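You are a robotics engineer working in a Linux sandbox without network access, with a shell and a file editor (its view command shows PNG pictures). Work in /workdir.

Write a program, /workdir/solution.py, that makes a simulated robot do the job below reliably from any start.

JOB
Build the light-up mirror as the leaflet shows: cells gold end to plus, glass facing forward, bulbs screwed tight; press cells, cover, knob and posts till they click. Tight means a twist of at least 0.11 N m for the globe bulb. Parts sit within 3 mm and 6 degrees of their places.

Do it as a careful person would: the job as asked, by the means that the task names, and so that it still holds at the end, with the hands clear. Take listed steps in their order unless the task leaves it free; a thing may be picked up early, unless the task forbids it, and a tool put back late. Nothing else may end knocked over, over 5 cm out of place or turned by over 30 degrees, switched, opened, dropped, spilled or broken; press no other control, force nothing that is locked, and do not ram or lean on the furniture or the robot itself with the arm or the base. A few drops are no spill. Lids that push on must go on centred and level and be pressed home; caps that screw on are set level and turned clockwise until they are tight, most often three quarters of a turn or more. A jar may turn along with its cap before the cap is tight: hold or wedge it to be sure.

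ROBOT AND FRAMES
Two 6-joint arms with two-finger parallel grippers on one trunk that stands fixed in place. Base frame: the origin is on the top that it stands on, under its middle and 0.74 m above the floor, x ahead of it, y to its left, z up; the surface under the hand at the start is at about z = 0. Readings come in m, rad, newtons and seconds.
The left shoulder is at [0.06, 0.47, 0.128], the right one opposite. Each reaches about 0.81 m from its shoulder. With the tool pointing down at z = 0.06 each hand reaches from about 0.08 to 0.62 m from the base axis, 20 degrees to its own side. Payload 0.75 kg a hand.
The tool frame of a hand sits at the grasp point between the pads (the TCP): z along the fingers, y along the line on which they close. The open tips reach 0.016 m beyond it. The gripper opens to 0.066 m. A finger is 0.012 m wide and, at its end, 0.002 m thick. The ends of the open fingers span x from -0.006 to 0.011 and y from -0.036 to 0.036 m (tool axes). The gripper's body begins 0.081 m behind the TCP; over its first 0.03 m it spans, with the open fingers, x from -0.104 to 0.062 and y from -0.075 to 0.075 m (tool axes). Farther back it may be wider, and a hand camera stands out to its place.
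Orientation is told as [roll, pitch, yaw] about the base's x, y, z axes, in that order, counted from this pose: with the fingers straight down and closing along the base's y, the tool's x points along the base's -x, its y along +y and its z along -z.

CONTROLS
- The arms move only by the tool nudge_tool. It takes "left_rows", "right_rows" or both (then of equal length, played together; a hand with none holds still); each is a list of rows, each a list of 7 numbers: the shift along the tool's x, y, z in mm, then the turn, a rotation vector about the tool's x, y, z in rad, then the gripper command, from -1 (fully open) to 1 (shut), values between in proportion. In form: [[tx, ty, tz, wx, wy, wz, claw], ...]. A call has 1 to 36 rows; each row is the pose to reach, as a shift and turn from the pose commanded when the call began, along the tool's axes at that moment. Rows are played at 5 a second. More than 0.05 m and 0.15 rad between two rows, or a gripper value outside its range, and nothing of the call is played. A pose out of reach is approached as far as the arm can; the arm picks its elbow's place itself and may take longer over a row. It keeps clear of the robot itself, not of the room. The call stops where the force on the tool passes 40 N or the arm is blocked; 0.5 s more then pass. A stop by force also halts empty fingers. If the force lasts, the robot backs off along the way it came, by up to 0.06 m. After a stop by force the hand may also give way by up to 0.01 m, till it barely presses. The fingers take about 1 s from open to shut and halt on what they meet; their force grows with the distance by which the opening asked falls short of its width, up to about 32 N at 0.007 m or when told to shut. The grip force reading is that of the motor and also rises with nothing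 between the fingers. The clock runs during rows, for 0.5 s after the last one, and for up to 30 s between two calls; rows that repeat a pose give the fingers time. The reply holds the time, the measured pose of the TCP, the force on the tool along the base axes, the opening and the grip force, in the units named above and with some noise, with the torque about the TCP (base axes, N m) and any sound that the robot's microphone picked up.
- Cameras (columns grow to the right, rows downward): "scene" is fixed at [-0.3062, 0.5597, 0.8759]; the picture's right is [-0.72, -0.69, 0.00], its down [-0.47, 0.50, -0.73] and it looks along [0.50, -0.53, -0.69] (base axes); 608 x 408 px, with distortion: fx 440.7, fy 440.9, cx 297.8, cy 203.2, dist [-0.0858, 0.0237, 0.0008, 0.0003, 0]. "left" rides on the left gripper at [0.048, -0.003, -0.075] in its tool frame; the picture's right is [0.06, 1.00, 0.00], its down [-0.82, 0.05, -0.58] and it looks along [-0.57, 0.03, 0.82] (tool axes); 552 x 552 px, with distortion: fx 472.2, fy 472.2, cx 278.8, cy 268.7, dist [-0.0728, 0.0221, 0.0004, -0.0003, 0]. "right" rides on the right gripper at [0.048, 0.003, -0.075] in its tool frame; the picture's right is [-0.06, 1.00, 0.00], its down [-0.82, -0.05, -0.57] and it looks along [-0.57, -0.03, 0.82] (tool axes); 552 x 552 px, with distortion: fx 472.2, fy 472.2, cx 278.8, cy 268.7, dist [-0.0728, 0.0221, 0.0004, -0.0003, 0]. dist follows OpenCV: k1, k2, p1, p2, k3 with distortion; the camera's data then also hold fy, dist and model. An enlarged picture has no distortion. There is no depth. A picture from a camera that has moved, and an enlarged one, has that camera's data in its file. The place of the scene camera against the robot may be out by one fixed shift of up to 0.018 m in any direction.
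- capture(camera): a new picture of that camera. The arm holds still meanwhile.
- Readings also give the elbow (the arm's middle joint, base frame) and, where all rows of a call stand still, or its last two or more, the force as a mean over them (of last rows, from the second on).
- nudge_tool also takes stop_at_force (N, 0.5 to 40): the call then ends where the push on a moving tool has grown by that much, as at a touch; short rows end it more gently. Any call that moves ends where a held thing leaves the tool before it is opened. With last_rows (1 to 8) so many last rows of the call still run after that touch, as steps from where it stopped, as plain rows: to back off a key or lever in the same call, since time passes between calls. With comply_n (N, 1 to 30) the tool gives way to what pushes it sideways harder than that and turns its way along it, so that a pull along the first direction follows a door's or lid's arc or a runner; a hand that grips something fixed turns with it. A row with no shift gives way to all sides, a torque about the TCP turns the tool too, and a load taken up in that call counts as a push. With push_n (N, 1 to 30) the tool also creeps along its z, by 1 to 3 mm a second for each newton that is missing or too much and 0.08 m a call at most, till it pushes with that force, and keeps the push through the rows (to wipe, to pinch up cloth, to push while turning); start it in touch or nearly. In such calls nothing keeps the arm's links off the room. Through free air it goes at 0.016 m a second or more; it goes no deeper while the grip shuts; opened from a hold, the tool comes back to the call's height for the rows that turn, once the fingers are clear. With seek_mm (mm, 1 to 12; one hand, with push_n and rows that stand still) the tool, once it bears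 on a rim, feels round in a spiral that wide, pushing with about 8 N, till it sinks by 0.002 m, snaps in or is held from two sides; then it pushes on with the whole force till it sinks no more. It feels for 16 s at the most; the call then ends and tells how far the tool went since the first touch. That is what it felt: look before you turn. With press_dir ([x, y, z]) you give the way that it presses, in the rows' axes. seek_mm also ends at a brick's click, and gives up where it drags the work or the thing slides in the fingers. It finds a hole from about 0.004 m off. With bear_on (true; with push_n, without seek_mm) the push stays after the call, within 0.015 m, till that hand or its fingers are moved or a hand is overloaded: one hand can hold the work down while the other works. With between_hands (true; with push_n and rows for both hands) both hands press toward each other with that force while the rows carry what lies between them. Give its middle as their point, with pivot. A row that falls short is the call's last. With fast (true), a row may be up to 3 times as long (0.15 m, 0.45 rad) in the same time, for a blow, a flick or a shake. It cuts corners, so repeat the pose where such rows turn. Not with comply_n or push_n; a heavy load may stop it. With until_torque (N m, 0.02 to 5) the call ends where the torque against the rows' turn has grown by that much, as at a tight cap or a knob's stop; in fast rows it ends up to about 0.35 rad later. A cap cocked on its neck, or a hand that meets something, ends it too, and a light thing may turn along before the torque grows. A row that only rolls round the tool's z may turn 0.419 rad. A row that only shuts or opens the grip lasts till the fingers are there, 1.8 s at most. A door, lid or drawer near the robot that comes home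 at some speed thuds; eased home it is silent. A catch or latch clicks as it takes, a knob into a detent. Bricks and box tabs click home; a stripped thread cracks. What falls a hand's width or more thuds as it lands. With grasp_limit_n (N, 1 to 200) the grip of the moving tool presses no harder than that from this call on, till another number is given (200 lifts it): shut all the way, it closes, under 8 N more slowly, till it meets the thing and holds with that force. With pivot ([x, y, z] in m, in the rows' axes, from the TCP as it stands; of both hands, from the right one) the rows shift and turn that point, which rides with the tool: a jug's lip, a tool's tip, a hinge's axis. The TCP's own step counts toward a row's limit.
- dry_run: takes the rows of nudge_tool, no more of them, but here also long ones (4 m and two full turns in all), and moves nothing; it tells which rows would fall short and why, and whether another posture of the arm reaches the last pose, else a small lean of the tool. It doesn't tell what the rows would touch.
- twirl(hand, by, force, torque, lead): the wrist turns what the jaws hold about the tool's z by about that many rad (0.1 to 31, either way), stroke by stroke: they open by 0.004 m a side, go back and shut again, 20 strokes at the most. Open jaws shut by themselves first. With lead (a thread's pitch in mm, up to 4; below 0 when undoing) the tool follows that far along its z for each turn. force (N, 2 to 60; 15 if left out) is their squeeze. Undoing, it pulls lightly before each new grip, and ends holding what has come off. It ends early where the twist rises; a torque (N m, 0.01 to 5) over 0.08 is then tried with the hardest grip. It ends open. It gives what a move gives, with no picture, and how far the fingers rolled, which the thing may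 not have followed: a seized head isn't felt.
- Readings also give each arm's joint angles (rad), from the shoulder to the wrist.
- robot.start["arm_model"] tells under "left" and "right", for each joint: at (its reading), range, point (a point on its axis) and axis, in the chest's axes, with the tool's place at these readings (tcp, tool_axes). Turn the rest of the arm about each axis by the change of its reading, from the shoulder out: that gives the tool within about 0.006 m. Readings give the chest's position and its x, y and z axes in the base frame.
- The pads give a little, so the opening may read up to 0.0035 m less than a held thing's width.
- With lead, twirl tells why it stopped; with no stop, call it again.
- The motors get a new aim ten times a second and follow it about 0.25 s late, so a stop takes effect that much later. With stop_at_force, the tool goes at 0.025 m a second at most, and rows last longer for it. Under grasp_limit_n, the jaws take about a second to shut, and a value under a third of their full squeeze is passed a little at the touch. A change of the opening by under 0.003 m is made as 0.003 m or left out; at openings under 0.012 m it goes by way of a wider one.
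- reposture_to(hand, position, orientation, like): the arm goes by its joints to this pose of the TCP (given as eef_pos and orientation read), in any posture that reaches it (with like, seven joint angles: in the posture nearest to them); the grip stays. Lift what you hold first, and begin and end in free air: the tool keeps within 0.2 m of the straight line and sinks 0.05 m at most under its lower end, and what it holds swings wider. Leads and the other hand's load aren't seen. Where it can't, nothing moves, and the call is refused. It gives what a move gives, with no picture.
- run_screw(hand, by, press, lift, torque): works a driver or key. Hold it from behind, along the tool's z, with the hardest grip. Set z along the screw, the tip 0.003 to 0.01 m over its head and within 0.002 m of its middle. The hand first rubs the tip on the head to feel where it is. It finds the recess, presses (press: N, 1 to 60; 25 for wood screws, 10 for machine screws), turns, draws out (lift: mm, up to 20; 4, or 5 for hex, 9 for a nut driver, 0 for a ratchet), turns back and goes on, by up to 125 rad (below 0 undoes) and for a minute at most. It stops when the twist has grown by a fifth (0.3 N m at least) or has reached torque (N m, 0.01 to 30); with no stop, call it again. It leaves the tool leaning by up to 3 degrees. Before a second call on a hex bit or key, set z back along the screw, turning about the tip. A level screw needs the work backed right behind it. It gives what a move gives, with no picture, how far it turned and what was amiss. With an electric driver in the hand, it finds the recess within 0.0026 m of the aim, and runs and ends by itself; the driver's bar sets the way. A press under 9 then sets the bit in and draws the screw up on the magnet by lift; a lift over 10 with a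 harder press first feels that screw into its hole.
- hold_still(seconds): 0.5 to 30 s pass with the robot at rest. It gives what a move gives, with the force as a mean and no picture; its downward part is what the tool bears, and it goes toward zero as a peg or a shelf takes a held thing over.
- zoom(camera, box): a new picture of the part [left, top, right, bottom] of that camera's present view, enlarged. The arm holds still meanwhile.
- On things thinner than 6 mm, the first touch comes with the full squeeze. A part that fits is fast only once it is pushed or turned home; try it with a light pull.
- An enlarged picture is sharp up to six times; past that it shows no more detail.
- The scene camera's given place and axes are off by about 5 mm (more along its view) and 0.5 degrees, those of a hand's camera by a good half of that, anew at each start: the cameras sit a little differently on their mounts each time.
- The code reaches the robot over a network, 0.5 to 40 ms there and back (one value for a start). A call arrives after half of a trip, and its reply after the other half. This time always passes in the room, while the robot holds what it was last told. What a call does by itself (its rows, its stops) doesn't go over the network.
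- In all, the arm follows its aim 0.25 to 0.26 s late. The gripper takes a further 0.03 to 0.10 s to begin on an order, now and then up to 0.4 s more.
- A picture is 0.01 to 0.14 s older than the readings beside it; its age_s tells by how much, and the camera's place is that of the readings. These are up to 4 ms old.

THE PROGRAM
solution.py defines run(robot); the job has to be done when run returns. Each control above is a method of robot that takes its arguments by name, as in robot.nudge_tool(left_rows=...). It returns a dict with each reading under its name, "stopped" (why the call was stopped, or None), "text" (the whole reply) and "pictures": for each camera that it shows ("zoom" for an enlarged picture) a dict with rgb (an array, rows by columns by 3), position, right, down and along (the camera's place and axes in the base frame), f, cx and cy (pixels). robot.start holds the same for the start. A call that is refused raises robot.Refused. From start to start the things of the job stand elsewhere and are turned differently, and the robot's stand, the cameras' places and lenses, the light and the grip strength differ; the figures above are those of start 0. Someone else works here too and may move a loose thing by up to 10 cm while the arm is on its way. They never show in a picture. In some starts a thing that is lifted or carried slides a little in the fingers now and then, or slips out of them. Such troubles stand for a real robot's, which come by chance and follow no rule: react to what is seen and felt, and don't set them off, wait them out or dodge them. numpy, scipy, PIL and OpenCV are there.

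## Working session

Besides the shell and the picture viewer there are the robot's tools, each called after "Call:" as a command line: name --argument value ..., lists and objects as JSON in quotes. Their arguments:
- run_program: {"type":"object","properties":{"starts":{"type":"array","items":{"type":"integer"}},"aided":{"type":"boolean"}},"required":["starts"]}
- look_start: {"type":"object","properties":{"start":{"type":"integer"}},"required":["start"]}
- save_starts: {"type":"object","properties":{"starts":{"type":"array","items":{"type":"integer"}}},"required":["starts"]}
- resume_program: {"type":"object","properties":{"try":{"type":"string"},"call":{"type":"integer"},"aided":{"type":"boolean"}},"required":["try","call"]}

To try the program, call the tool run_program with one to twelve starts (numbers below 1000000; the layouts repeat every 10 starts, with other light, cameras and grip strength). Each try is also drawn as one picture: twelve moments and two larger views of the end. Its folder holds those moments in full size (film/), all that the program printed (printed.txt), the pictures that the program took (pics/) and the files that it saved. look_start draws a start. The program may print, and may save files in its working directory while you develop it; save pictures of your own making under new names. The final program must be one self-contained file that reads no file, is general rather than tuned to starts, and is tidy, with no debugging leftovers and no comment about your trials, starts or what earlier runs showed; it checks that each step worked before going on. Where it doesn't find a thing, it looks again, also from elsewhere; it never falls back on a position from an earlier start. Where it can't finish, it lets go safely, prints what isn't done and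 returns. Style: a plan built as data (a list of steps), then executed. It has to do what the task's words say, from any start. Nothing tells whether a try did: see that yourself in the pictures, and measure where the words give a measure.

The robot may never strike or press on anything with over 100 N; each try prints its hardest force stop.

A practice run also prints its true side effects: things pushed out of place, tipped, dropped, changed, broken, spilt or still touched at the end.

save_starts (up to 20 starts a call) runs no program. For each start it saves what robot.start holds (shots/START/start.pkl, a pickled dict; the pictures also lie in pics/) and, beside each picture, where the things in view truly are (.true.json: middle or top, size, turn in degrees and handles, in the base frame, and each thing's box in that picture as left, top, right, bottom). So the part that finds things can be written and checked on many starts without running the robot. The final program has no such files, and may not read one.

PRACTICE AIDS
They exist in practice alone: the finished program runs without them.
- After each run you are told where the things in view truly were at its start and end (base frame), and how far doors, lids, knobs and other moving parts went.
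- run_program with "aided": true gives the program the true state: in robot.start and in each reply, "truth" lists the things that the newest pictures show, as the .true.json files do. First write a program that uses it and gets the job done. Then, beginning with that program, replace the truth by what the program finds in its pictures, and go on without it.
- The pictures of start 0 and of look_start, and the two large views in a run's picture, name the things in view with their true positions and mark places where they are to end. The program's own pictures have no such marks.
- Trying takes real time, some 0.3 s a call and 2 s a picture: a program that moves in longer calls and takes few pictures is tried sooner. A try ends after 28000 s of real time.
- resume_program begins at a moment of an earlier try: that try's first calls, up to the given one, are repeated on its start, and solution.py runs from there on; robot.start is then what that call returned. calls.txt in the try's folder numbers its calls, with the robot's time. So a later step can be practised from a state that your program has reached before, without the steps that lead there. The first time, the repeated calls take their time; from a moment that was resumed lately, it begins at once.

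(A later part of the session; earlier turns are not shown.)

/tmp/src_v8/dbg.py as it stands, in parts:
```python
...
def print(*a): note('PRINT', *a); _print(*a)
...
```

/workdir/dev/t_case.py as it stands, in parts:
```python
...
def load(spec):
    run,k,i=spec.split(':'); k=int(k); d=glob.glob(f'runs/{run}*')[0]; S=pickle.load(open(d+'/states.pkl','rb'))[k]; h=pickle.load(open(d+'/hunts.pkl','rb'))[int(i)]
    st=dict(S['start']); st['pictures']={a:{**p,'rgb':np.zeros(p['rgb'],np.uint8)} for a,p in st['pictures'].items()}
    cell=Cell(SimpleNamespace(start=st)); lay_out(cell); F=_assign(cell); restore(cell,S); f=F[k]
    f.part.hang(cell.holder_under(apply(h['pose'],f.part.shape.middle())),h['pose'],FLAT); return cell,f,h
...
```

View /workdir/m1.png

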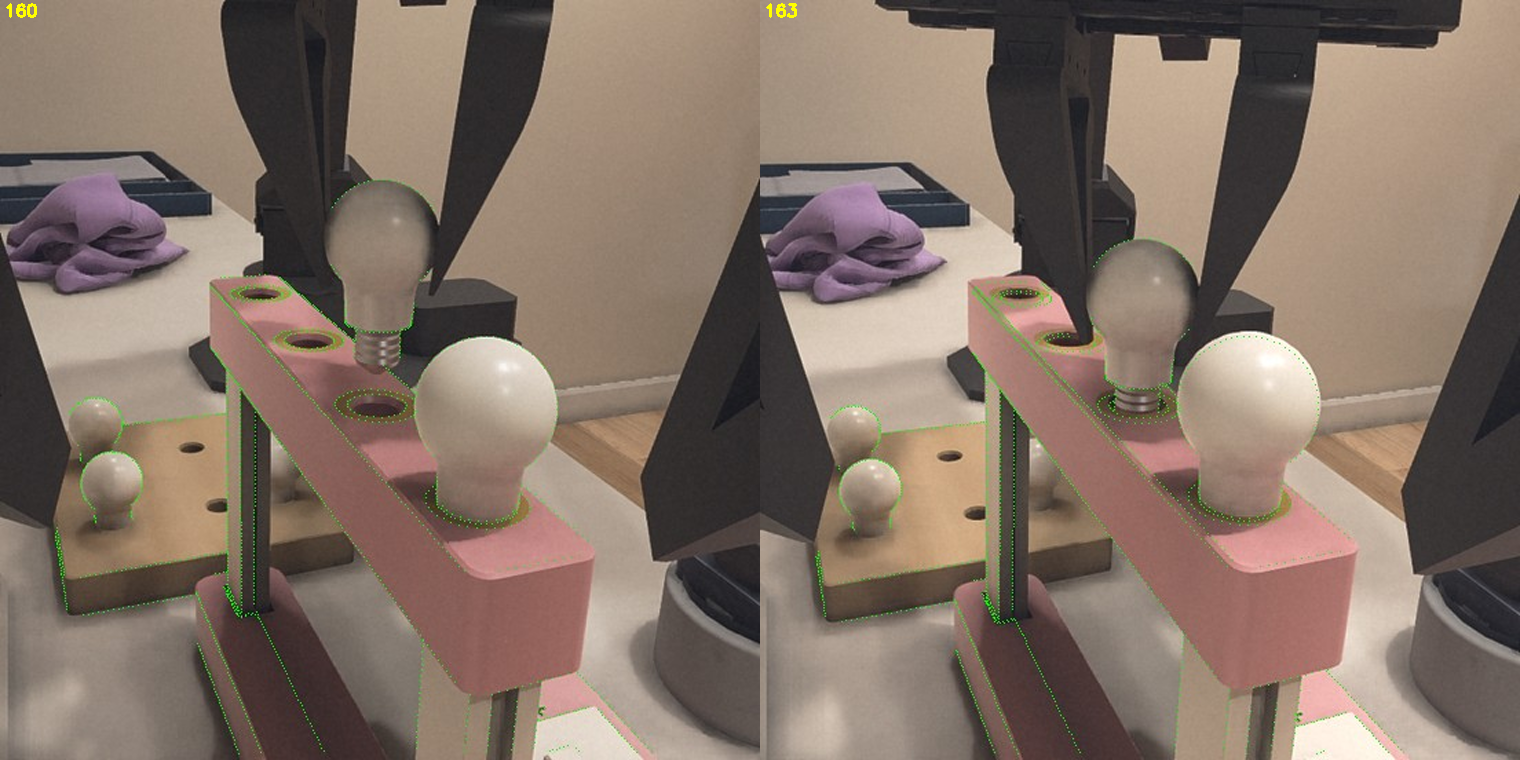

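```bash
cd /workdir && export OMP_NUM_THREADS=1 OPENBLAS_NUM_THREADS=1 && rm -rf /tmp/src_v9 && cp -r src /tmp/src_v9 && sh build.sh src/dbg.py && python dev/t_fake.py 1 12 2>&1 | cut -c1-100
```

```text
the mirror is built
real 20 pics 0
12 923.9 ['right 0/0', 'right 0/0', 'right 0/0', 'right 0/0', 'left 18/18', 'left 0/0', 'left 10/10'
```

Call:
run_program --starts '[70,71,72,73,74,75,76,77,78,79,80,81]'

```text
start 70: the program ran to its end; ended at 2033 s after 1090 calls; force stops 0; side effects: none; picture: runs/032_start70/film.png
truly, at the start (base frame, m): mirror panel middle [0.176, 0.325, 0.066], turned -6.0 degrees; bulb rail middle [0.163, 0.202, 0.04], turned -6.0 degrees; round magnifier middle [0.17, 0.264, 0.055], turned -6.0 degrees; blue cell middle [0.153, -0.197, 0.031], turned -90.0 degrees; blue cell middle [0.153, -0.283, 0.031], turned -90.0 degrees; battery cover middle [0.079, -0.205, 0.033], turned -90.0 degrees; dimmer knob middle [0.079, -0.295, 0.031], turned -90.0 degrees; grooved post middle [0.085, 0.272, 0.084], turned -96.0 degrees; grooved post middle [0.254, 0.255, 0.084], turned -96.0 degrees; globe bulb middle [0.212, -0.2, 0.035], turned -90.0 degrees; globe bulb middle [0.212, -0.28, 0.035], turned -90.0 degrees; globe bulb middle [0.272, -0.2, 0.035], turned -90.0 degrees; globe bulb middle [0.272, -0.28, 0.035], turned -90.0 degrees; bulb holder middle [0.167, -0.24, 0.014], turned -90.0 degrees; frame holder middle [0.17, 0.264, 0.012], turned -96.0 degrees
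truly, at the end (base frame, m): mirror panel middle [0.221, -0.002, 0.09], turned -90.0 degrees; bulb rail middle [0.221, -0.001, 0.166], turned -91.0 degrees; round magnifier middle [0.146, -0.092, 0.055], turned -91.0 degrees; battery cover middle [0.151, 0.062, 0.035], turned 90.0 degrees; dimmer knob middle [0.146, -0.03, 0.039], turned -91.0 degrees; grooved post middle [0.222, 0.099, 0.084], turned -90.0 degrees; grooved post middle [0.221, -0.101, 0.084], turned -90.0 degrees; globe bulb middle [0.222, 0.092, 0.194], turned -89.0 degrees; globe bulb middle [0.221, 0.03, 0.194], turned -90.0 degrees; globe bulb middle [0.221, -0.032, 0.194], turned -90.0 degrees; globe bulb middle [0.22, -0.094, 0.194], turned -89.0 degrees; frame holder middle [0.169, 0.265, 0.012], turned -96.0 degrees; bulb holder middle [0.163, -0.244, 0.014], turned -91.0 degrees; mirror leaflet middle [0.434, 0.016, 0.133], turned -93.0 degrees
cover: it is not as it was
the mirror is built
real 2274 pics 220

start 71: the program ran to its end; ended at 1874 s after 1038 calls; force stops 0; side effects: none; picture: runs/032_start71/film.png
truly, at the start (base frame, m): mirror panel middle [0.161, 0.341, 0.066], turned 13.0 degrees; bulb rail middle [0.189, 0.22, 0.04], turned 13.0 degrees; round magnifier middle [0.175, 0.28, 0.055], turned 13.0 degrees; blue cell middle [0.158, -0.219, 0.031], turned -92.0 degrees; blue cell middle [0.154, -0.305, 0.031], turned -92.0 degrees; battery cover middle [0.083, -0.223, 0.033], turned -92.0 degrees; dimmer knob middle [0.079, -0.313, 0.031], turned -92.0 degrees; grooved post middle [0.092, 0.261, 0.084], turned -77.0 degrees; grooved post middle [0.258, 0.299, 0.084], turned -77.0 degrees; globe bulb middle [0.216, -0.224, 0.035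], turned -92.0 degrees; globe bulb middle [0.213, -0.304, 0.035], turned -92.0 degrees; globe bulb middle [0.276, -0.227, 0.035], turned -92.0 degrees; globe bulb middle [0.273, -0.307, 0.035], turned -92.0 degrees; frame holder middle [0.175, 0.28, 0.012], turned -77.0 degrees; bulb holder middle [0.169, -0.262, 0.014], turned -92.0 degrees
truly, at the end (base frame, m): mirror panel middle [0.221, -0.001, 0.09], turned -90.0 degrees; bulb rail middle [0.221, -0.001, 0.166], turned -90.0 degrees; round magnifier middle [0.146, -0.092, 0.055], turned -90.0 degrees; battery cover middle [0.151, 0.062, 0.035], turned -90.0 degrees; dimmer knob middle [0.146, -0.03, 0.039], turned -91.0 degrees; grooved post middle [0.221, 0.1, 0.084], turned -90.0 degrees; grooved post middle [0.221, -0.1, 0.084], turned -90.0 degrees; globe bulb middle [0.222, 0.092, 0.194], turned -91.0 degrees; globe bulb middle [0.221, 0.03, 0.194], turned -90.0 degrees; globe bulb middle [0.221, -0.032, 0.194], turned -90.0 degrees; globe bulb middle [0.221, -0.094, 0.194], turned -90.0 degrees; frame holder middle [0.174, 0.282, 0.012], turned -77.0 degrees; bulb holder middle [0.168, -0.265, 0.014], turned -93.0 degrees
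the mirror is built
real 2042 pics 202

start 72: the program ran to its end; ended at 1877 s after 1050 calls; force stops 0; side effects: none; picture: runs/032_start72/film.png
truly, at the start (base frame, m): mirror panel middle [0.184, 0.314, 0.066], turned -6.0 degrees; bulb rail middle [0.171, 0.19, 0.04], turned -6.0 degrees; round magnifier middle [0.177, 0.252, 0.055], turned -6.0 degrees; blue cell middle [0.166, -0.229, 0.031], turned -90.0 degrees; blue cell middle [0.165, -0.315, 0.031], turned -90.0 degrees; battery cover middle [0.091, -0.237, 0.033], turned -90.0 degrees; dimmer knob middle [0.091, -0.327, 0.031], turned -90.0 degrees; grooved post middle [0.093, 0.261, 0.084], turned -96.0 degrees; grooved post middle [0.262, 0.243, 0.084], turned -96.0 degrees; globe bulb middle [0.224, -0.232, 0.035], turned -90.0 degrees; globe bulb middle [0.224, -0.312, 0.035], turned -90.0 degrees; globe bulb middle [0.284, -0.233, 0.035], turned -90.0 degrees; globe bulb middle [0.284, -0.313, 0.035], turned -90.0 degrees; bulb holder middle [0.179, -0.272, 0.014], turned -90.0 degrees; frame holder middle [0.177, 0.252, 0.012], turned -96.0 degrees
truly, at the end (base frame, m): mirror panel middle [0.22, -0.002, 0.09], turned -90.0 degrees; bulb rail middle [0.22, -0.001, 0.166], turned -90.0 degrees; round magnifier middle [0.145, -0.092, 0.055], turned -90.0 degrees; battery cover middle [0.151, 0.061, 0.035], turned -90.0 degrees; dimmer knob middle [0.146, -0.031, 0.039], turned -90.0 degrees; grooved post middle [0.221, 0.099, 0.084], turned -90.0 degrees; grooved post middle [0.22, -0.101, 0.084], turned -90.0 degrees; globe bulb middle [0.221, 0.092, 0.194], turned -90.0 degrees; globe bulb middle [0.221, 0.03, 0.194], turned 110.0 degrees; globe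 bulb middle [0.22, -0.032, 0.194], turned -90.0 degrees; globe bulb middle [0.22, -0.094, 0.194], turned -89.0 degrees; bulb holder middle [0.176, -0.275, 0.014], turned -91.0 degrees; frame holder middle [0.177, 0.253, 0.012], turned -96.0 degrees
the mirror is built
real 2073 pics 204

start 73: the program ran to its end; ended at 2012 s after 1081 calls; force stops 0; side effects: none; picture: runs/032_start73/film.png
truly, at the start (base frame, m): mirror panel middle [0.147, 0.311, 0.066], turned 2.0 degrees; bulb rail middle [0.15, 0.187, 0.04], turned 2.0 degrees; round magnifier middle [0.149, 0.249, 0.055], turned 2.0 degrees; blue cell middle [0.163, -0.211, 0.031], turned -96.0 degrees; blue cell middle [0.154, -0.297, 0.031], turned -96.0 degrees; battery cover middle [0.088, -0.212, 0.033], turned -96.0 degrees; dimmer knob middle [0.079, -0.301, 0.031], turned -96.0 degrees; grooved post middle [0.064, 0.246, 0.084], turned -88.0 degrees; grooved post middle [0.234, 0.251, 0.084], turned -88.0 degrees; globe bulb middle [0.221, -0.22, 0.035], turned -96.0 degrees; globe bulb middle [0.212, -0.3, 0.035], turned -96.0 degrees; globe bulb middle [0.28, -0.226, 0.035], turned -96.0 degrees; globe bulb middle [0.272, -0.306, 0.035], turned -96.0 degrees; mirror leaflet middle [0.442, -0.003, 0.133], turned -90.0 degrees; mirror plinth middle [0.176, 0.0, 0.021], turned -90.0 degrees; bulb holder middle [0.172, -0.255, 0.014], turned -96.0 degrees
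truly, at the end (base frame, m): mirror panel middle [0.22, -0.003, 0.09], turned -90.0 degrees; bulb rail middle [0.22, -0.002, 0.166], turned -91.0 degrees; round magnifier middle [0.145, -0.093, 0.055], turned -90.0 degrees; battery cover middle [0.151, 0.061, 0.035], turned -90.0 degrees; dimmer knob middle [0.145, -0.031, 0.039], turned -107.0 degrees; grooved post middle [0.221, 0.098, 0.084], turned -90.0 degrees; grooved post middle [0.22, -0.102, 0.084], turned -90.0 degrees; globe bulb middle [0.221, 0.091, 0.194], turned -91.0 degrees; globe bulb middle [0.221, 0.029, 0.194], turned -90.0 degrees; globe bulb middle [0.22, -0.033, 0.194], turned -89.0 degrees; globe bulb middle [0.22, -0.095, 0.194], turned -148.0 degrees; bulb holder middle [0.17, -0.257, 0.014], turned -96.0 degrees; frame holder middle [0.148, 0.25, 0.012], turned -88.0 degrees
knob: it is not where it was
the mirror is built
real 2179 pics 207

start 74: the program ran to its end; ended at 1762 s after 994 calls; force stops 0; side effects: none; picture: runs/032_start74/film.png
truly, at the start (base frame, m): mirror panel middle [0.146, 0.301, 0.066], turned -4.0 degrees; bulb rail middle [0.137, 0.177, 0.04], turned -4.0 degrees; round magnifier middle [0.141, 0.239, 0.055], turned -4.0 degrees; blue cell middle [0.169, -0.218, 0.031], turned -95.0 degrees; blue cell middle [0.162, -0.303, 0.031], turned -95.0 degrees; battery cover middle [0.094, -0.219, 0.033], turned -95.0 degrees; dimmer knob middle [0.087, -0.309, 0.031], turned -95.0 degrees; grooved post middle [0.057, 0.245, 0.084], turned -94.0 degrees; grooved post middle [0.226, 0.233, 0.084], turned -94.0 degrees; globe bulb middle [0.227, -0.225, 0.035], turned -95.0 degrees; globe bulb middle [0.22, -0.305, 0.035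], turned -95.0 degrees; globe bulb middle [0.287, -0.23, 0.035], turned -95.0 degrees; globe bulb middle [0.28, -0.31, 0.035], turned -95.0 degrees; bulb holder middle [0.179, -0.262, 0.014], turned -95.0 degrees; frame holder middle [0.141, 0.239, 0.012], turned -94.0 degrees
truly, at the end (base frame, m): mirror panel middle [0.22, -0.002, 0.09], turned -90.0 degrees; bulb rail middle [0.221, -0.002, 0.166], turned -90.0 degrees; round magnifier middle [0.146, -0.093, 0.055], turned -90.0 degrees; battery cover middle [0.151, 0.061, 0.035], turned -90.0 degrees; dimmer knob middle [0.146, -0.031, 0.039], turned -90.0 degrees; grooved post middle [0.221, 0.099, 0.084], turned -90.0 degrees; grooved post middle [0.221, -0.101, 0.084], turned -90.0 degrees; globe bulb middle [0.221, 0.091, 0.194], turned -90.0 degrees; globe bulb middle [0.221, 0.029, 0.194], turned -90.0 degrees; globe bulb middle [0.22, -0.033, 0.194], turned -90.0 degrees; globe bulb middle [0.22, -0.095, 0.194], turned -90.0 degrees; bulb holder middle [0.175, -0.265, 0.014], turned -96.0 degrees; frame holder middle [0.141, 0.24, 0.012], turned -94.0 degrees
the mirror is built
real 1941 pics 204

start 75: the program ran to its end; ended at 1793 s after 1014 calls; force stops 0; side effects: none; picture: runs/032_start75/film.png
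truly, at the start (base frame, m): mirror panel middle [0.155, 0.338, 0.066], turned 16.0 degrees; bulb rail middle [0.189, 0.219, 0.04], turned 16.0 degrees; round magnifier middle [0.172, 0.278, 0.055], turned 16.0 degrees; blue cell middle [0.16, -0.224, 0.031], turned -86.0 degrees; blue cell middle [0.167, -0.31, 0.031], turned -86.0 degrees; battery cover middle [0.086, -0.238, 0.033], turned -86.0 degrees; dimmer knob middle [0.093, -0.327, 0.031], turned -86.0 degrees; grooved post middle [0.09, 0.255, 0.084], turned -74.0 degrees; grooved post middle [0.254, 0.302, 0.084], turned -74.0 degrees; globe bulb middle [0.219, -0.222, 0.035], turned -86.0 degrees; globe bulb middle [0.225, -0.302, 0.035], turned -86.0 degrees; globe bulb middle [0.278, -0.218, 0.035], turned -86.0 degrees; globe bulb middle [0.285, -0.298, 0.035], turned -86.0 degrees; mirror leaflet middle [0.439, -0.005, 0.133], turned -90.0 degrees; mirror plinth middle [0.176, 0.0, 0.021], turned -90.0 degrees; bulb holder middle [0.177, -0.266, 0.014], turned -86.0 degrees
truly, at the end (base frame, m): mirror panel middle [0.22, -0.001, 0.09], turned -91.0 degrees; bulb rail middle [0.22, 0.0, 0.166], turned -91.0 degrees; round magnifier middle [0.144, -0.091, 0.055], turned -91.0 degrees; battery cover middle [0.151, 0.063, 0.035], turned -91.0 degrees; dimmer knob middle [0.145, -0.029, 0.039], turned -90.0 degrees; grooved post middle [0.221, 0.1, 0.084], turned -90.0 degrees; grooved post middle [0.219, -0.1, 0.084], turned -90.0 degrees; globe bulb middle [0.221, 0.093, 0.194], turned -91.0 degrees; globe bulb middle [0.22, 0.031, 0.194], turned -90.0 degrees; globe bulb middle [0.219, -0.031, 0.194], turned -91.0 degrees; globe bulb middle [0.219, -0.093, 0.194], turned -90.0 degrees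; frame holder middle [0.172, 0.279, 0.012], turned -74.0 degrees; bulb holder middle [0.173, -0.269, 0.014], turned -86.0 degrees
the mirror is built
real 1962 pics 202

start 76: the program ran to its end; ended at 1960 s after 1091 calls; force stops 0; side effects: none; picture: runs/032_start76/film.png
truly, at the start (base frame, m): mirror panel middle [0.147, 0.334, 0.066], turned 20.0 degrees; bulb rail middle [0.189, 0.217, 0.04], turned 20.0 degrees; round magnifier middle [0.168, 0.275, 0.055], turned 20.0 degrees; blue cell middle [0.168, -0.198, 0.031], turned -94.0 degrees; blue cell middle [0.162, -0.284, 0.031], turned -94.0 degrees; battery cover middle [0.093, -0.201, 0.033], turned -94.0 degrees; grooved post middle [0.088, 0.247, 0.084], turned -70.0 degrees; grooved post middle [0.248, 0.304, 0.084], turned -70.0 degrees; globe bulb middle [0.226, -0.205, 0.035], turned -94.0 degrees; globe bulb middle [0.221, -0.285, 0.035], turned -94.0 degrees; globe bulb middle [0.286, -0.209, 0.035], turned -94.0 degrees; globe bulb middle [0.28, -0.289, 0.035], turned -94.0 degrees; frame holder middle [0.168, 0.275, 0.012], turned -70.0 degrees; bulb holder middle [0.179, -0.242, 0.014], turned -94.0 degrees
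truly, at the end (base frame, m): mirror panel middle [0.22, -0.002, 0.09], turned -90.0 degrees; bulb rail middle [0.22, -0.002, 0.166], turned -90.0 degrees; round magnifier middle [0.145, -0.094, 0.055], turned -90.0 degrees; battery cover middle [0.15, 0.061, 0.035], turned -90.0 degrees; dimmer knob middle [0.145, -0.031, 0.039], turned -76.0 degrees; grooved post middle [0.22, 0.099, 0.084], turned -91.0 degrees; grooved post middle [0.22, -0.101, 0.084], turned -90.0 degrees; globe bulb middle [0.22, 0.091, 0.194], turned -88.0 degrees; globe bulb middle [0.22, 0.029, 0.194], turned -89.0 degrees; globe bulb middle [0.22, -0.033, 0.194], turned -115.0 degrees; globe bulb middle [0.219, -0.095, 0.194], turned -90.0 degrees; frame holder middle [0.167, 0.277, 0.012], turned -70.0 degrees; bulb holder middle [0.174, -0.246, 0.014], turned -95.0 degrees
cell: the right arm was stopped
the mirror is built
real 2185 pics 212

start 77: the program ran to its end; ended at 1902 s after 1063 calls; force stops 0; side effects: none; picture: runs/032_start77/film.png
truly, at the start (base frame, m): mirror panel middle [0.17, 0.326, 0.066], turned 4.0 degrees; bulb rail middle [0.18, 0.202, 0.04], turned 4.0 degrees; round magnifier middle [0.175, 0.264, 0.055], turned 4.0 degrees; blue cell middle [0.165, -0.209, 0.031], turned -96.0 degrees; blue cell middle [0.156, -0.295, 0.031], turned -96.0 degrees; battery cover middle [0.09, -0.21, 0.033], turned -96.0 degrees; dimmer knob middle [0.081, -0.299, 0.031], turned -96.0 degrees; grooved post middle [0.09, 0.257, 0.084], turned -86.0 degrees; grooved post middle [0.26, 0.27, 0.084], turned -86.0 degrees; globe bulb middle [0.223, -0.218, 0.035], turned -96.0 degrees; globe bulb middle [0.215, -0.298, 0.035], turned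 -96.0 degrees; globe bulb middle [0.283, -0.225, 0.035], turned -96.0 degrees; globe bulb middle [0.274, -0.304, 0.035], turned -96.0 degrees; bulb holder middle [0.174, -0.254, 0.014], turned -96.0 degrees; frame holder middle [0.175, 0.264, 0.012], turned -86.0 degrees; mirror leaflet middle [0.443, 0.014, 0.133], turned -88.0 degrees
truly, at the end (base frame, m): mirror panel middle [0.221, -0.002, 0.09], turned -90.0 degrees; bulb rail middle [0.221, -0.002, 0.166], turned -91.0 degrees; round magnifier middle [0.145, -0.092, 0.055], turned -90.0 degrees; battery cover middle [0.151, 0.061, 0.035], turned -90.0 degrees; dimmer knob middle [0.146, -0.031, 0.039], turned -89.0 degrees; grooved post middle [0.222, 0.099, 0.084], turned -90.0 degrees; grooved post middle [0.22, -0.101, 0.084], turned -90.0 degrees; globe bulb middle [0.222, 0.091, 0.194], turned -92.0 degrees; globe bulb middle [0.221, 0.029, 0.194], turned -90.0 degrees; globe bulb middle [0.221, -0.033, 0.194], turned -90.0 degrees; globe bulb middle [0.22, -0.095, 0.194], turned -90.0 degrees; frame holder middle [0.174, 0.266, 0.012], turned -86.0 degrees; bulb holder middle [0.171, -0.257, 0.014], turned -97.0 degrees; mirror leaflet middle [0.443, 0.014, 0.133], turned -88.0 degrees
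the mirror is built
real 2081 pics 205

start 78: the program ran to its end; ended at 1896 s after 1034 calls; force stops 0; side effects: none; picture: runs/032_start78/film.png
truly, at the start (base frame, m): mirror panel middle [0.183, 0.333, 0.066], turned -2.0 degrees; bulb rail middle [0.178, 0.209, 0.04], turned -2.0 degrees; round magnifier middle [0.18, 0.271, 0.055], turned -2.0 degrees; blue cell middle [0.163, -0.231, 0.031], turned -89.0 degrees; blue cell middle [0.165, -0.317, 0.031], turned -89.0 degrees; battery cover middle [0.089, -0.24, 0.033], turned -89.0 degrees; dimmer knob middle [0.091, -0.33, 0.031], turned -89.0 degrees; grooved post middle [0.095, 0.274, 0.084], turned -92.0 degrees; grooved post middle [0.265, 0.268, 0.084], turned -92.0 degrees; globe bulb middle [0.222, -0.232, 0.035], turned -89.0 degrees; globe bulb middle [0.224, -0.312, 0.035], turned -89.0 degrees; globe bulb middle [0.282, -0.231, 0.035], turned -89.0 degrees; globe bulb middle [0.284, -0.311, 0.035], turned -89.0 degrees; bulb holder middle [0.178, -0.273, 0.014], turned -89.0 degrees; frame holder middle [0.18, 0.271, 0.012], turned -92.0 degrees; mirror leaflet middle [0.436, 0.007, 0.133], turned -91.0 degrees
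truly, at the end (base frame, m): mirror panel middle [0.22, -0.003, 0.09], turned -90.0 degrees; bulb rail middle [0.221, -0.002, 0.166], turned -90.0 degrees; round magnifier middle [0.145, -0.093, 0.055], turned -90.0 degrees; battery cover middle [0.151, 0.061, 0.035], turned -90.0 degrees; dimmer knob middle [0.146, -0.031, 0.039], turned -90.0 degrees; grooved post middle [0.221, 0.098, 0.084], turned -90.0 degrees; grooved post middle [0.221, -0.102, 0.084], turned -90.0 degrees; globe bulb middle [0.222, 0.091, 0.194], turned -91.0 degrees; globe bulb middle [0.221, 0.029, 0.194], turned -90.0 degrees; globe bulb middle [0.221, -0.033, 0.194], turned -90.0 degrees; globe bulb middle [0.22, -0.095, 0.194], turned -90.0 degrees; bulb holder middle [0.175, -0.276, 0.014], turned -89.0 degrees; frame holder middle [0.18, 0.272, 0.012], turned -92.0 degrees; mirror leaflet middle [0.436, 0.007, 0.133], turned -91.0 degrees
the mirror is built
real 2037 pics 205

start 79: the program ran to its end; ended at 1929 s after 1084 calls; force stops 0; side effects: none; picture: runs/032_start79/film.png
truly, at the start (base frame, m): mirror panel middle [0.158, 0.306, 0.066], turned -7.0 degrees; bulb rail middle [0.143, 0.183, 0.04], turned -7.0 degrees; round magnifier middle [0.151, 0.244, 0.055], turned -7.0 degrees; blue cell middle [0.168, -0.224, 0.031], turned -90.0 degrees; blue cell middle [0.168, -0.31, 0.031], turned -90.0 degrees; battery cover middle [0.094, -0.231, 0.033], turned -90.0 degrees; dimmer knob middle [0.093, -0.321, 0.031], turned -90.0 degrees; grooved post middle [0.066, 0.254, 0.084], turned -97.0 degrees; grooved post middle [0.235, 0.234, 0.084], turned -97.0 degrees; globe bulb middle [0.227, -0.227, 0.035], turned -90.0 degrees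; globe bulb middle [0.226, -0.307, 0.035], turned -90.0 degrees; globe bulb middle [0.287, -0.228, 0.035], turned -90.0 degrees; globe bulb middle [0.286, -0.308, 0.035], turned -90.0 degrees; bulb holder middle [0.181, -0.267, 0.014], turned -90.0 degrees; frame holder middle [0.151, 0.244, 0.012], turned -97.0 degrees; mirror leaflet middle [0.434, 0.005, 0.133], turned -90.0 degrees
truly, at the end (base frame, m): mirror panel middle [0.221, -0.003, 0.09], turned -91.0 degrees; bulb rail middle [0.221, -0.002, 0.166], turned -91.0 degrees; round magnifier middle [0.145, -0.093, 0.055], turned -91.0 degrees; battery cover middle [0.152, 0.061, 0.035], turned -91.0 degrees; dimmer knob middle [0.146, -0.031, 0.039], turned -77.0 degrees; grooved post middle [0.222, 0.098, 0.084], turned -91.0 degrees; grooved post middle [0.22, -0.102, 0.084], turned -91.0 degrees; globe bulb middle [0.222, 0.091, 0.194], turned -91.0 degrees; globe bulb middle [0.221, 0.029, 0.194], turned -91.0 degrees; globe bulb middle [0.221, -0.033, 0.194], turned 111.0 degrees; globe bulb middle [0.22, -0.095, 0.194], turned -91.0 degrees; bulb holder middle [0.179, -0.27, 0.014], turned -91.0 degrees; frame holder middle [0.151, 0.246, 0.012], turned -97.0 degrees
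the mirror is built
real 2116 pics 220

start 80: the program ran to its end; ended at 1853 s after 1054 calls; force stops 0; side effects: none; picture: runs/032_start80/film.png
truly, at the start (base frame, m): mirror panel middle [0.176, 0.325, 0.066], turned -6.0 degrees; bulb rail middle [0.163, 0.202, 0.04], turned -6.0 degrees; round magnifier middle [0.17, 0.264, 0.055], turned -6.0 degrees; blue cell middle [0.153, -0.197, 0.031], turned -90.0 degrees; blue cell middle [0.153, -0.283, 0.031], turned -90.0 degrees; battery cover middle [0.079, -0.205, 0.033], turned -90.0 degrees; dimmer knob middle [0.079, -0.295, 0.031], turned -90.0 degrees; grooved post middle [0.085, 0.272, 0.084], turned -96.0 degrees; grooved post middle [0.254, 0.255, 0.084], turned -96.0 degrees; globe bulb middle [0.212, -0.2, 0.035], turned -90.0 degrees; globe bulb middle [0.212, -0.28, 0.035], turned -90.0 degrees; globe bulb middle [0.272, -0.2, 0.035], turned -90.0 degrees; globe bulb middle [0.272, -0.28, 0.035], turned -90.0 degrees; frame holder middle [0.17, 0.264, 0.012], turned -96.0 degrees; bulb holder middle [0.167, -0.24, 0.014], turned -90.0 degrees
truly, at the end (base frame, m): mirror panel middle [0.221, -0.002, 0.09], turned -90.0 degrees; bulb rail middle [0.221, -0.001, 0.166], turned -91.0 degrees; round magnifier middle [0.145, -0.092, 0.055], turned -90.0 degrees; battery cover middle [0.151, 0.062, 0.035], turned -90.0 degrees; dimmer knob middle [0.145, -0.03, 0.039], turned -90.0 degrees; grooved post middle [0.221, 0.099, 0.084], turned -90.0 degrees; grooved post middle [0.22, -0.101, 0.084], turned -90.0 degrees; globe bulb middle [0.221, 0.092, 0.194], turned -91.0 degrees; globe bulb middle [0.221, 0.03, 0.194], turned -90.0 degrees; globe bulb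 middle [0.22, -0.032, 0.194], turned -90.0 degrees; globe bulb middle [0.22, -0.094, 0.194], turned -90.0 degrees; frame holder middle [0.169, 0.264, 0.012], turned -96.0 degrees; bulb holder middle [0.162, -0.246, 0.014], turned -92.0 degrees; mirror leaflet middle [0.434, 0.016, 0.133], turned -93.0 degrees
the mirror is built
real 2009 pics 207

start 81: the program ran to its end; ended at 1877 s after 1030 calls; force stops 0; side effects: none; picture: runs/032_start81/film.png
truly, at the start (base frame, m): mirror panel middle [0.161, 0.341, 0.066], turned 13.0 degrees; bulb rail middle [0.189, 0.22, 0.04], turned 13.0 degrees; round magnifier middle [0.175, 0.28, 0.055], turned 13.0 degrees; blue cell middle [0.158, -0.219, 0.031], turned -92.0 degrees; blue cell middle [0.154, -0.305, 0.031], turned -92.0 degrees; battery cover middle [0.083, -0.223, 0.033], turned -92.0 degrees; dimmer knob middle [0.079, -0.313, 0.031], turned -92.0 degrees; grooved post middle [0.092, 0.261, 0.084], turned -77.0 degrees; grooved post middle [0.258, 0.299, 0.084], turned -77.0 degrees; globe bulb middle [0.216, -0.224, 0.035], turned -92.0 degrees; globe bulb middle [0.213, -0.304, 0.035], turned -92.0 degrees; globe bulb middle [0.276, -0.227, 0.035], turned -92.0 degrees; globe bulb middle [0.273, -0.307, 0.035], turned -92.0 degrees; bulb holder middle [0.169, -0.262, 0.014], turned -92.0 degrees; frame holder middle [0.175, 0.28, 0.012], turned -77.0 degrees
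truly, at the end (base frame, m): mirror panel middle [0.221, -0.002, 0.09], turned -91.0 degrees; bulb rail middle [0.221, -0.001, 0.166], turned -90.0 degrees; round magnifier middle [0.146, -0.092, 0.055], turned -90.0 degrees; battery cover middle [0.151, 0.061, 0.035], turned -90.0 degrees; dimmer knob middle [0.146, -0.031, 0.039], turned -91.0 degrees; grooved post middle [0.221, 0.099, 0.084], turned -90.0 degrees; grooved post middle [0.221, -0.101, 0.084], turned -90.0 degrees; globe bulb middle [0.221, 0.092, 0.194], turned -91.0 degrees; globe bulb middle [0.221, 0.03, 0.194], turned -90.0 degrees; globe bulb middle [0.221, -0.032, 0.194], turned -90.0 degrees; globe bulb middle [0.22, -0.094, 0.194], turned -90.0 degrees; frame holder middle [0.175, 0.281, 0.012], turned -77.0 degrees; bulb holder middle [0.166, -0.267, 0.014], turned -93.0 degrees
the mirror is built
real 2049 pics 204
```

```bash
cd /workdir; for x in "72 10 11" "73 14 15" "76 12 13" "79 12 13"; do set -- $x; echo "--- $1"; sed -n "/^== $2 bulb/,/^== $(($3+1)) /p" runs/032_start$1/dbg.txt | grep -v '^  #\|steady\|^held\|^   !' | sed 's/  */ /g' | cut -c1-140 | awk '/^twist/{n++; last=$0; next} {if(n){print "  ("n" twists) " last; n=0} print}'; done
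```

```text
--- 72
== 10 bulb set call 642 1088.7
grasp right 10/10 2.48 51 [ 1.2 2.1 41.4 -85.6 148.2 7.5] [ 0. 31. 23.5 0. 0. 0. ]
fetch miss [0.5 0.52 0.17]
at grasp [-0.48 -0.15 -0.24]
hover [ 0.1 -0.2 9.96]
 down [ 0.16 -0.37 4.26] -0.39 []
 down [-0.35 -0.11 0.56] 0.63 []
lowered [-0.26 -0.29 -0.17]
left [-0.2 -0.1 -0. 0.4 -0.2 -0. ]
== 11 bulb screw call 693 1176.8
fetch miss [-0.28 0.11 -0.04]
at grasp [ 0.14 -1.33 1.2 ]
stroke j6 -1.42 T 0.05 w 30.8 [-0.86 0.8 1.07]
stroke j6 -1.43 T 0.02 w 31.1 [-1.74 0.5 1.75]
stroke j6 -1.43 T 0.06 w 31.1 [-1.25 0.7 1.83]
stroke j6 -1.42 T 0.06 w 31.5 [-1.45 1.01 0.64]
stroke j6 -1.42 T 0.03 w 31.5 [-1.25 0.51 -0.07]
stroke j6 -1.42 T 0.04 w 31.5 [-2.15 0.31 -0.9 ]
stroke j6 -1.42 T 0.06 w 31.5 [-1.95 0.82 -2.7 ]
stroke j6 -0.62 T -0.12 w 31.5 [-1.27 1.31 -1.69]
  (15 twists) twist -0.74 0.42
tight True j6 -0.74 T -0.02 w 31.1 [-0.97 0.91 -1.98]
screwed [ 0.1 0.1 0.2 -0.3 0.1 -0. ]
== 12 bulb set call 765 1336.2
--- 73
== 14 bulb set call 904 1668.4
grasp right 0/0 0.53 51 [ 1.2 2.2 41. 90. -155.9 0. ] [ 0. -93. 23.5 0. 0. 0. ]
fetch miss [0.18 0.43 0.1 ]
at grasp [0.23 0.3 0.86]
hover [ 0.49 0.15 10.93]
 down [ 0.15 -0.28 6.22] 1.6 []
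 down [-0.21 -0.17 0.21] 1.6 []
lowered [-0.16 -0.03 -0.11]
left [-0.2 -0.1 -0. 0.2 0.1 0. ]
== 15 bulb screw call 954 1749.1
fetch miss [-0.44 0.09 0.7 ]
at grasp [-0.44 0.49 -0.26]
stroke j6 1.37 T 0.06 w 30.2 [-0.27 0.14 -0.98]
stroke j6 1.37 T 0.05 w 31.3 [-0.87 0.04 -0.18]
stroke j6 1.37 T 0.04 w 31.3 [ 0.34 -0.47 -2.47]
stroke j6 1.37 T 0.08 w 31.7 [-0.06 -0.67 -2.87]
stroke j6 1.37 T 0.06 w 31.7 [ 0.44 -0.77 -3.66]
stroke j6 1.38 T 0.03 w 31.3 [-0.66 -0.58 -4.56]
stroke j6 1.36 T 0.19 w 31.3 [-0.36 -0.6 -6.37]
stroke j6 -1.32 T -0.25 w 31.3 [-1.56 -0.5 -6.08]
  (13 twists) twist -1.23 0.37
tight True j6 -1.24 T -0.03 w 31.0 [-1.66 -0.4 -6.18]
screwed [ 0. -0. -0.5 0. 0.1 0. ]
== 16 magnifier set call 1024 1905.0
--- 76
== 12 bulb set call 799 1431.9
grasp right 0/0 0.68 51 [ 1.2 2.2 41. 90. -155.9 0. ] [ 0. -31. 23.5 0. 0. 0. ]
fetch miss [-0.99 0.04 -1.54]
at grasp [-0.25 0.45 0.97]
hover [-0.48 -0.26 10.71]
 down [-0.42 0.23 6.21] 1.04 []
 down [-0.27 0.32 0.18] 1.02 []
lowered [-0.13 0.01 -0.09]
left [-0.1 0.2 0.2 0.5 0.6 0. ]
== 13 bulb screw call 851 1514.2
fetch miss [ 0.14 -0.77 1.33]
at grasp [-0.02 -0.5 -0.88]
stroke j6 1.40 T 0.01 w 30.2 [-0.9 -0.51 0.24]
stroke j6 1.39 T 0.07 w 31.0 [ 0.09 -0.8 -0.99]
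stroke j6 1.40 T 0.04 w 31.3 [-0.41 -0.4 -1.29]
stroke j6 1.40 T 0.05 w 31.7 [-1.22 -0.71 -1.71]
stroke j6 1.39 T 0.03 w 31.3 [-0.33 -1.19 -1.98]
stroke j6 1.39 T 0.05 w 31.3 [-0.33 -0.79 -3.3 ]
stroke j6 0.94 T -0.17 w 31.3 [-0.24 -1.29 -4.21]
  (17 twists) twist 1.08 0.38
tight True j6 1.07 T 0.0 w 31.0 [-0.14 -1.4 -4.13]
screwed [ 0. -0. 0.3 0. 0. -0. ]
== 14 bulb set call 920 1656.5
--- 79
== 12 bulb set call 790 1370.6
grasp right 0/0 0.68 51 [ 1.3 2.2 41. 90. -155.9 0. ] [ -0. -31. 23.5 0. 0. 0. ]
fetch miss [-0.07 0.25 -0.19]
at grasp [0.04 0.36 1.73]
hover [ 0.12 0.02 10.4 ]
 down [0.58 0.69 5.56] 0.76 []
 down [0.41 0.02 0. ] 1.15 []
lowered [ 0.21 0.14 -0.1 ]
left [-0.3 -0. -0. 0.3 0.6 0. ]
== 13 bulb screw call 841 1453.2
fetch miss [-0.26 0.25 0.82]
at grasp [-0.06 1.08 -0.89]
stroke j6 1.36 T 0.06 w 30.3 [ 0.15 -0.35 0.28]
stroke j6 1.35 T 0.03 w 31.3 [-0.45 -0.76 0.06]
stroke j6 1.35 T 0.07 w 31.3 [-0.35 -0.07 -1.75]
stroke j6 1.35 T 0.03 w 31.6 [ 0.34 -1.16 -1.44]
stroke j6 1.35 T 0.06 w 31.3 [-2.14 -0.48 -3.25]
stroke j6 1.36 T 0.06 w 31.3 [-1.25 -0.98 -3.05]
stroke j6 1.35 T 0.06 w 31.3 [ 0.94 -0.78 -5.06]
stroke j6 0.44 T -0.1 w 31.3 [-0.15 -1.18 -5.95]
  (15 twists) twist 0.58 0.43
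tight True j6 0.57 T 0.03 w 30.9 [ 0.15 -0.98 -6.54]
screwed [-0.3 -0.2 0.2 -0. 0.3 -0. ]
== 14 bulb set call 914 1611.7
```

```bash
cd /workdir && for s in 76 79; do echo "--- $s"; sed -n "/^== 3 knob/,/^== 4 /p" runs/032_start$s/dbg.txt | grep -v '^  #\|steady' | sed 's/  */ /g' | cut -c1-130; done; echo; sed -n "/^== 0 cell/,/^== 2 /p" runs/032_start76/dbg.txt | grep  '^==\|PRINT\|^   !\|^hunt\|^grasp\|^held\|rearr\|shove' | sed 's/  */ /g' | cut -c1-190
```

```text
--- 76
== 3 knob press call 246 468.8
grasp right 0/0 1.18 44 [ 0. 2.5 19. 127.3 -127.3 0. ] [-30. -30. 30.5 0. 0. 0. ]
fetch miss [0.17 0.63 0.22]
at grasp [ 0.05 0.3 -0.45]
held 24.8 [-0. 0.3 -0.1 0.4 0.2 -0.1]
held 24.8 [-0. 0.4 -0.1 1.2 0.1 -0.1]
held 24.8 [-0. 0.4 -0.7 1.3 0.1 -0.1]
held 24.8 [ 0.1 0.9 -0.8 1.7 -0.2 -0.1]
hover [-0.24 0.19 12.89]
 down [-0.04 0.62 7.58] -0.24 []
 down [-0.36 0.12 1.49] -0.33 []
 down [-0.32 0.67 1.27] 1.72 []
 down [-0.4 1.3 1.17] 3.67 []
 down [-0.38 1.58 0.85] 5.33 []
 down [-0.35 1.54 0.74] 6.89 []
held 24.8 [ 0.1 1.1 -1.7 1.2 -0.1 -0.1]
lowered [-0.52 1.16 1.93]
press 6 7.55 [-0.08 -0.12 -0.08] []
press 9 14.83 [-0.2 -0.28 -0.06] []
press 12 16.3 [-0.2 -0.38 -0. ] []
press 15 14.46 [-0.1 -0.58 -0.1 ] []
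press 18 17.8 [-0.19 -0.62 -0.14] []
press 21 17.09 [-0.11 -1.2 -2.67] []
 ! 299 nudge_tool {'heard': 'snap'}
press 24 22.72 [-0.01 -1. -1.5 ] ['snap']
left [ 0.1 -0.1 -0.1 -0.7 0. -0. ]
== 4 post press call 307 561.9
--- 79
== 3 knob press call 210 346.9
grasp right 0/0 1.31 44 [ -0. 2.5 19. 127.3 -127.3 -0. ] [-30. -30. 30.5 0. 0. 0. ]
fetch miss [-0.17 0.36 0.41]
at grasp [-0.16 0.37 -0.01]
held 25.2 [-0.2 1. -0.3 1. 0. -0.2]
held 24.5 [-0.1 1.1 -0.2 1.1 -0. -0.2]
held 24.5 [-0.1 1.3 -0.2 1.1 -0. -0.2]
held 24.5 [-0.1 1.1 -0. 1. -0.2 -0.2]
hover [-0.42 0.08 13.63]
 down [-0.41 -0.24 9.14] 1.02 []
 down [-0.19 0.07 3.04] 0.94 []
 down [-0.07 0.78 1.13] 2.87 []
 down [-0.04 0.92 1.02] 4.7 []
 down [-0.04 0.92 1.02] 6.53 []
 down [-0.02 1.07 0.9 ] 8.25 []
 down [-0.02 1.11 0.89] 9.95 []
 down [-0.02 1.11 0.89] 11.66 []
held 24.5 [-0.1 1.2 -0. 1.4 0.3 -0.2]
lowered [0.22 0.09 1.09]
press 6 11.18 [-0.1 -0.5 -0.1] []
press 9 12.34 [-0.1 -0.5 -0.1] []
press 12 12.5 [-0.1 -0.6 -0. ] []
press 15 13.54 [-0.2 -0.5 -0. ] []
press 18 15.37 [-0.2 -0.5 -0.1] []
press 21 22.64 [-0.2 -0.5 -0. ] []
press 24 26.17 [-0.3 -0.5 -0.21] []
press 27 24.58 [-0.3 -0.2 -0.4] []
press 30 27.09 [-0.39 -1.62 -4.96] []
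left [ 0.3 0.1 0.9 -1. -0.3 0. ]
press 6 14.96 [-0.03 -0.24 -1.59] []
press 9 12.33 [-0.03 -0.24 -0.01] []
press 12 19.26 [-0.03 -0.24 -0.11] []
press 15 21.87 [-0.12 -0.34 -0.01] []
press 18 24.35 [-0.13 -0.34 -0.1 ] []
press 21 25.99 [-0.23 -0.34 -0. ] []
 ! 287 nudge_tool {'heard': 'snap'}
press 24 29.51 [-0.33 -0.74 -1.19] ['snap']
== 4 post press call 290 472.8

== 0 cell press call 53 103.5
grasp right 0/0 1.12 36 [ -0. 2.5 12. 127.3 -127.3 0. ] [-9.5 62. 15. 0. 0. 0. ]
held 16.6 [-0. -1. -0.1 -0.1 -0.3 -0.2]
held 16.6 [-0.1 -0.9 0.8 1.2 -0.3 -0.1]
held 16.6 [-0.1 -0.9 1.2 0.7 -0.3 -0.1]
held 16.6 [-0.1 -1.1 1.5 0.6 -0.3 -0.2]
 ! 93 nudge_tool {'heard': 'snap'}
== 1 cell press call 103 176.6
grasp right 0/0 1.1 36 [ -0. 2.5 12. 127.3 -127.3 0. ] [-40.5 62. 15. 0. 0. 0. ]
 ! 117 nudge_tool {'stopped': 'stopped in row 6 (right hand): the held thing left the tool; the commanded pose is now the measured one'}
PRINT cell: the right arm was stopped
== 1 cell press call 117 205.3
hunt cell 0.81 [([ 164.6, -280.4, 30.5, 0. , -0. , -3.2]), ([ 165.1, -279.7, 30.9, 4.4, -0.1, -3.3]), ([ 164.7, -280.5, 29.5, 1.6, -0. , -3.1])]
hunted cell 0 0.87 [([ 164.7, -279.8, 30.4, 0.1, -0. , -4.2]), ([ 164.9, -280. , 29.8, -2.9, 0.1, -5.7]), ([ 165.8, -279.3, 28.7, 6.7, 0. , 0.1])] 0
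grasp right 0/0 1.18 36 [ 0. 2.5 12. 127.3 -127.3 0. ] [-40.5 62. 15. 0. 0. 0. ]
held 16.6 [-0.1 0.5 -0.8 1.1 0.1 -0.1]
held 16.6 [ 0. 0.6 -1. 1.4 0.1 -0.1]
held 16.6 [-0.1 1.2 -0.5 1.1 0.1 -0. ]
held 16.6 [-0.1 0.4 -0.7 0.5 0.1 -0. ]
 ! 185 nudge_tool {'heard': 'snap'}
== 2 cover press call 194 376.1
```

```bash
cd /workdir && export OMP_NUM_THREADS=1 && python - <<'EOF'
import pickle,cv2,numpy as np,glob
ims=[]
for run in('032_start79','032_start76'):
    L=pickle.load(open(f'runs/{run}/log.pkl','rb'));c=[]
    for e in L:
        k=[t for t in e['things'] if t[0]=='knob' and t[2]]
        if not k or not e['tag'].startswith('3'): continue
        p=np.linalg.inv(e['pose'])@k[0][1]@[0,0,8,1];px=p[:2]/p[2]*e['f']+e['c'];r=22*e['f']/p[2]
        if r<px.min() and px.max()<552-r: c.append((r,e,px))
    for r,e,px in sorted(c,key=lambda x:-x[0])[:4]:
        im=cv2.imdecode(e['raw'],1)[...,::-1];x,y,r=int(px[0]),int(px[1]),int(r)
        ims.append(cv2.resize(im[y-r:y+r,x-r:x+r][::-1,::-1],(300,300),interpolation=cv2.INTER_CUBIC))
cv2.imwrite('m1.png',np.vstack([np.hstack(ims[:4]),np.hstack(ims[4:8])]))
EOF
ls pics | head -30; grep -i -o '"name": *"dimmer knob[^}]*}' start0/pics/000_scene*.json shots/10/pics/000_scene.true.json | cut -c1-400; python -c "
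import json;t=json.load(open('/workdir/shots/10/pics/000_scene.true.json'));t=t if isinstance(t,list) else t['things']
print([x for x in t if 'knob' in x['name']])"
```

```text
shots/10/pics/000_scene.true.json:"name": "dimmer knob", "centre": [0.079, -0.295, 0.031], "size": [0.026, 0.026, 0.017], "yaw": -90.0, "tilt": 0, "foot_top_z": [0.022, 0.039], "box": [399, 193, 409, 203]}
[{'name': 'dimmer knob', 'centre': [0.079, -0.295, 0.031], 'size': [0.026, 0.026, 0.017], 'yaw': -90.0, 'tilt': 0, 'foot_top_z': [0.022, 0.039], 'box': [399, 193, 409, 203]}]
```

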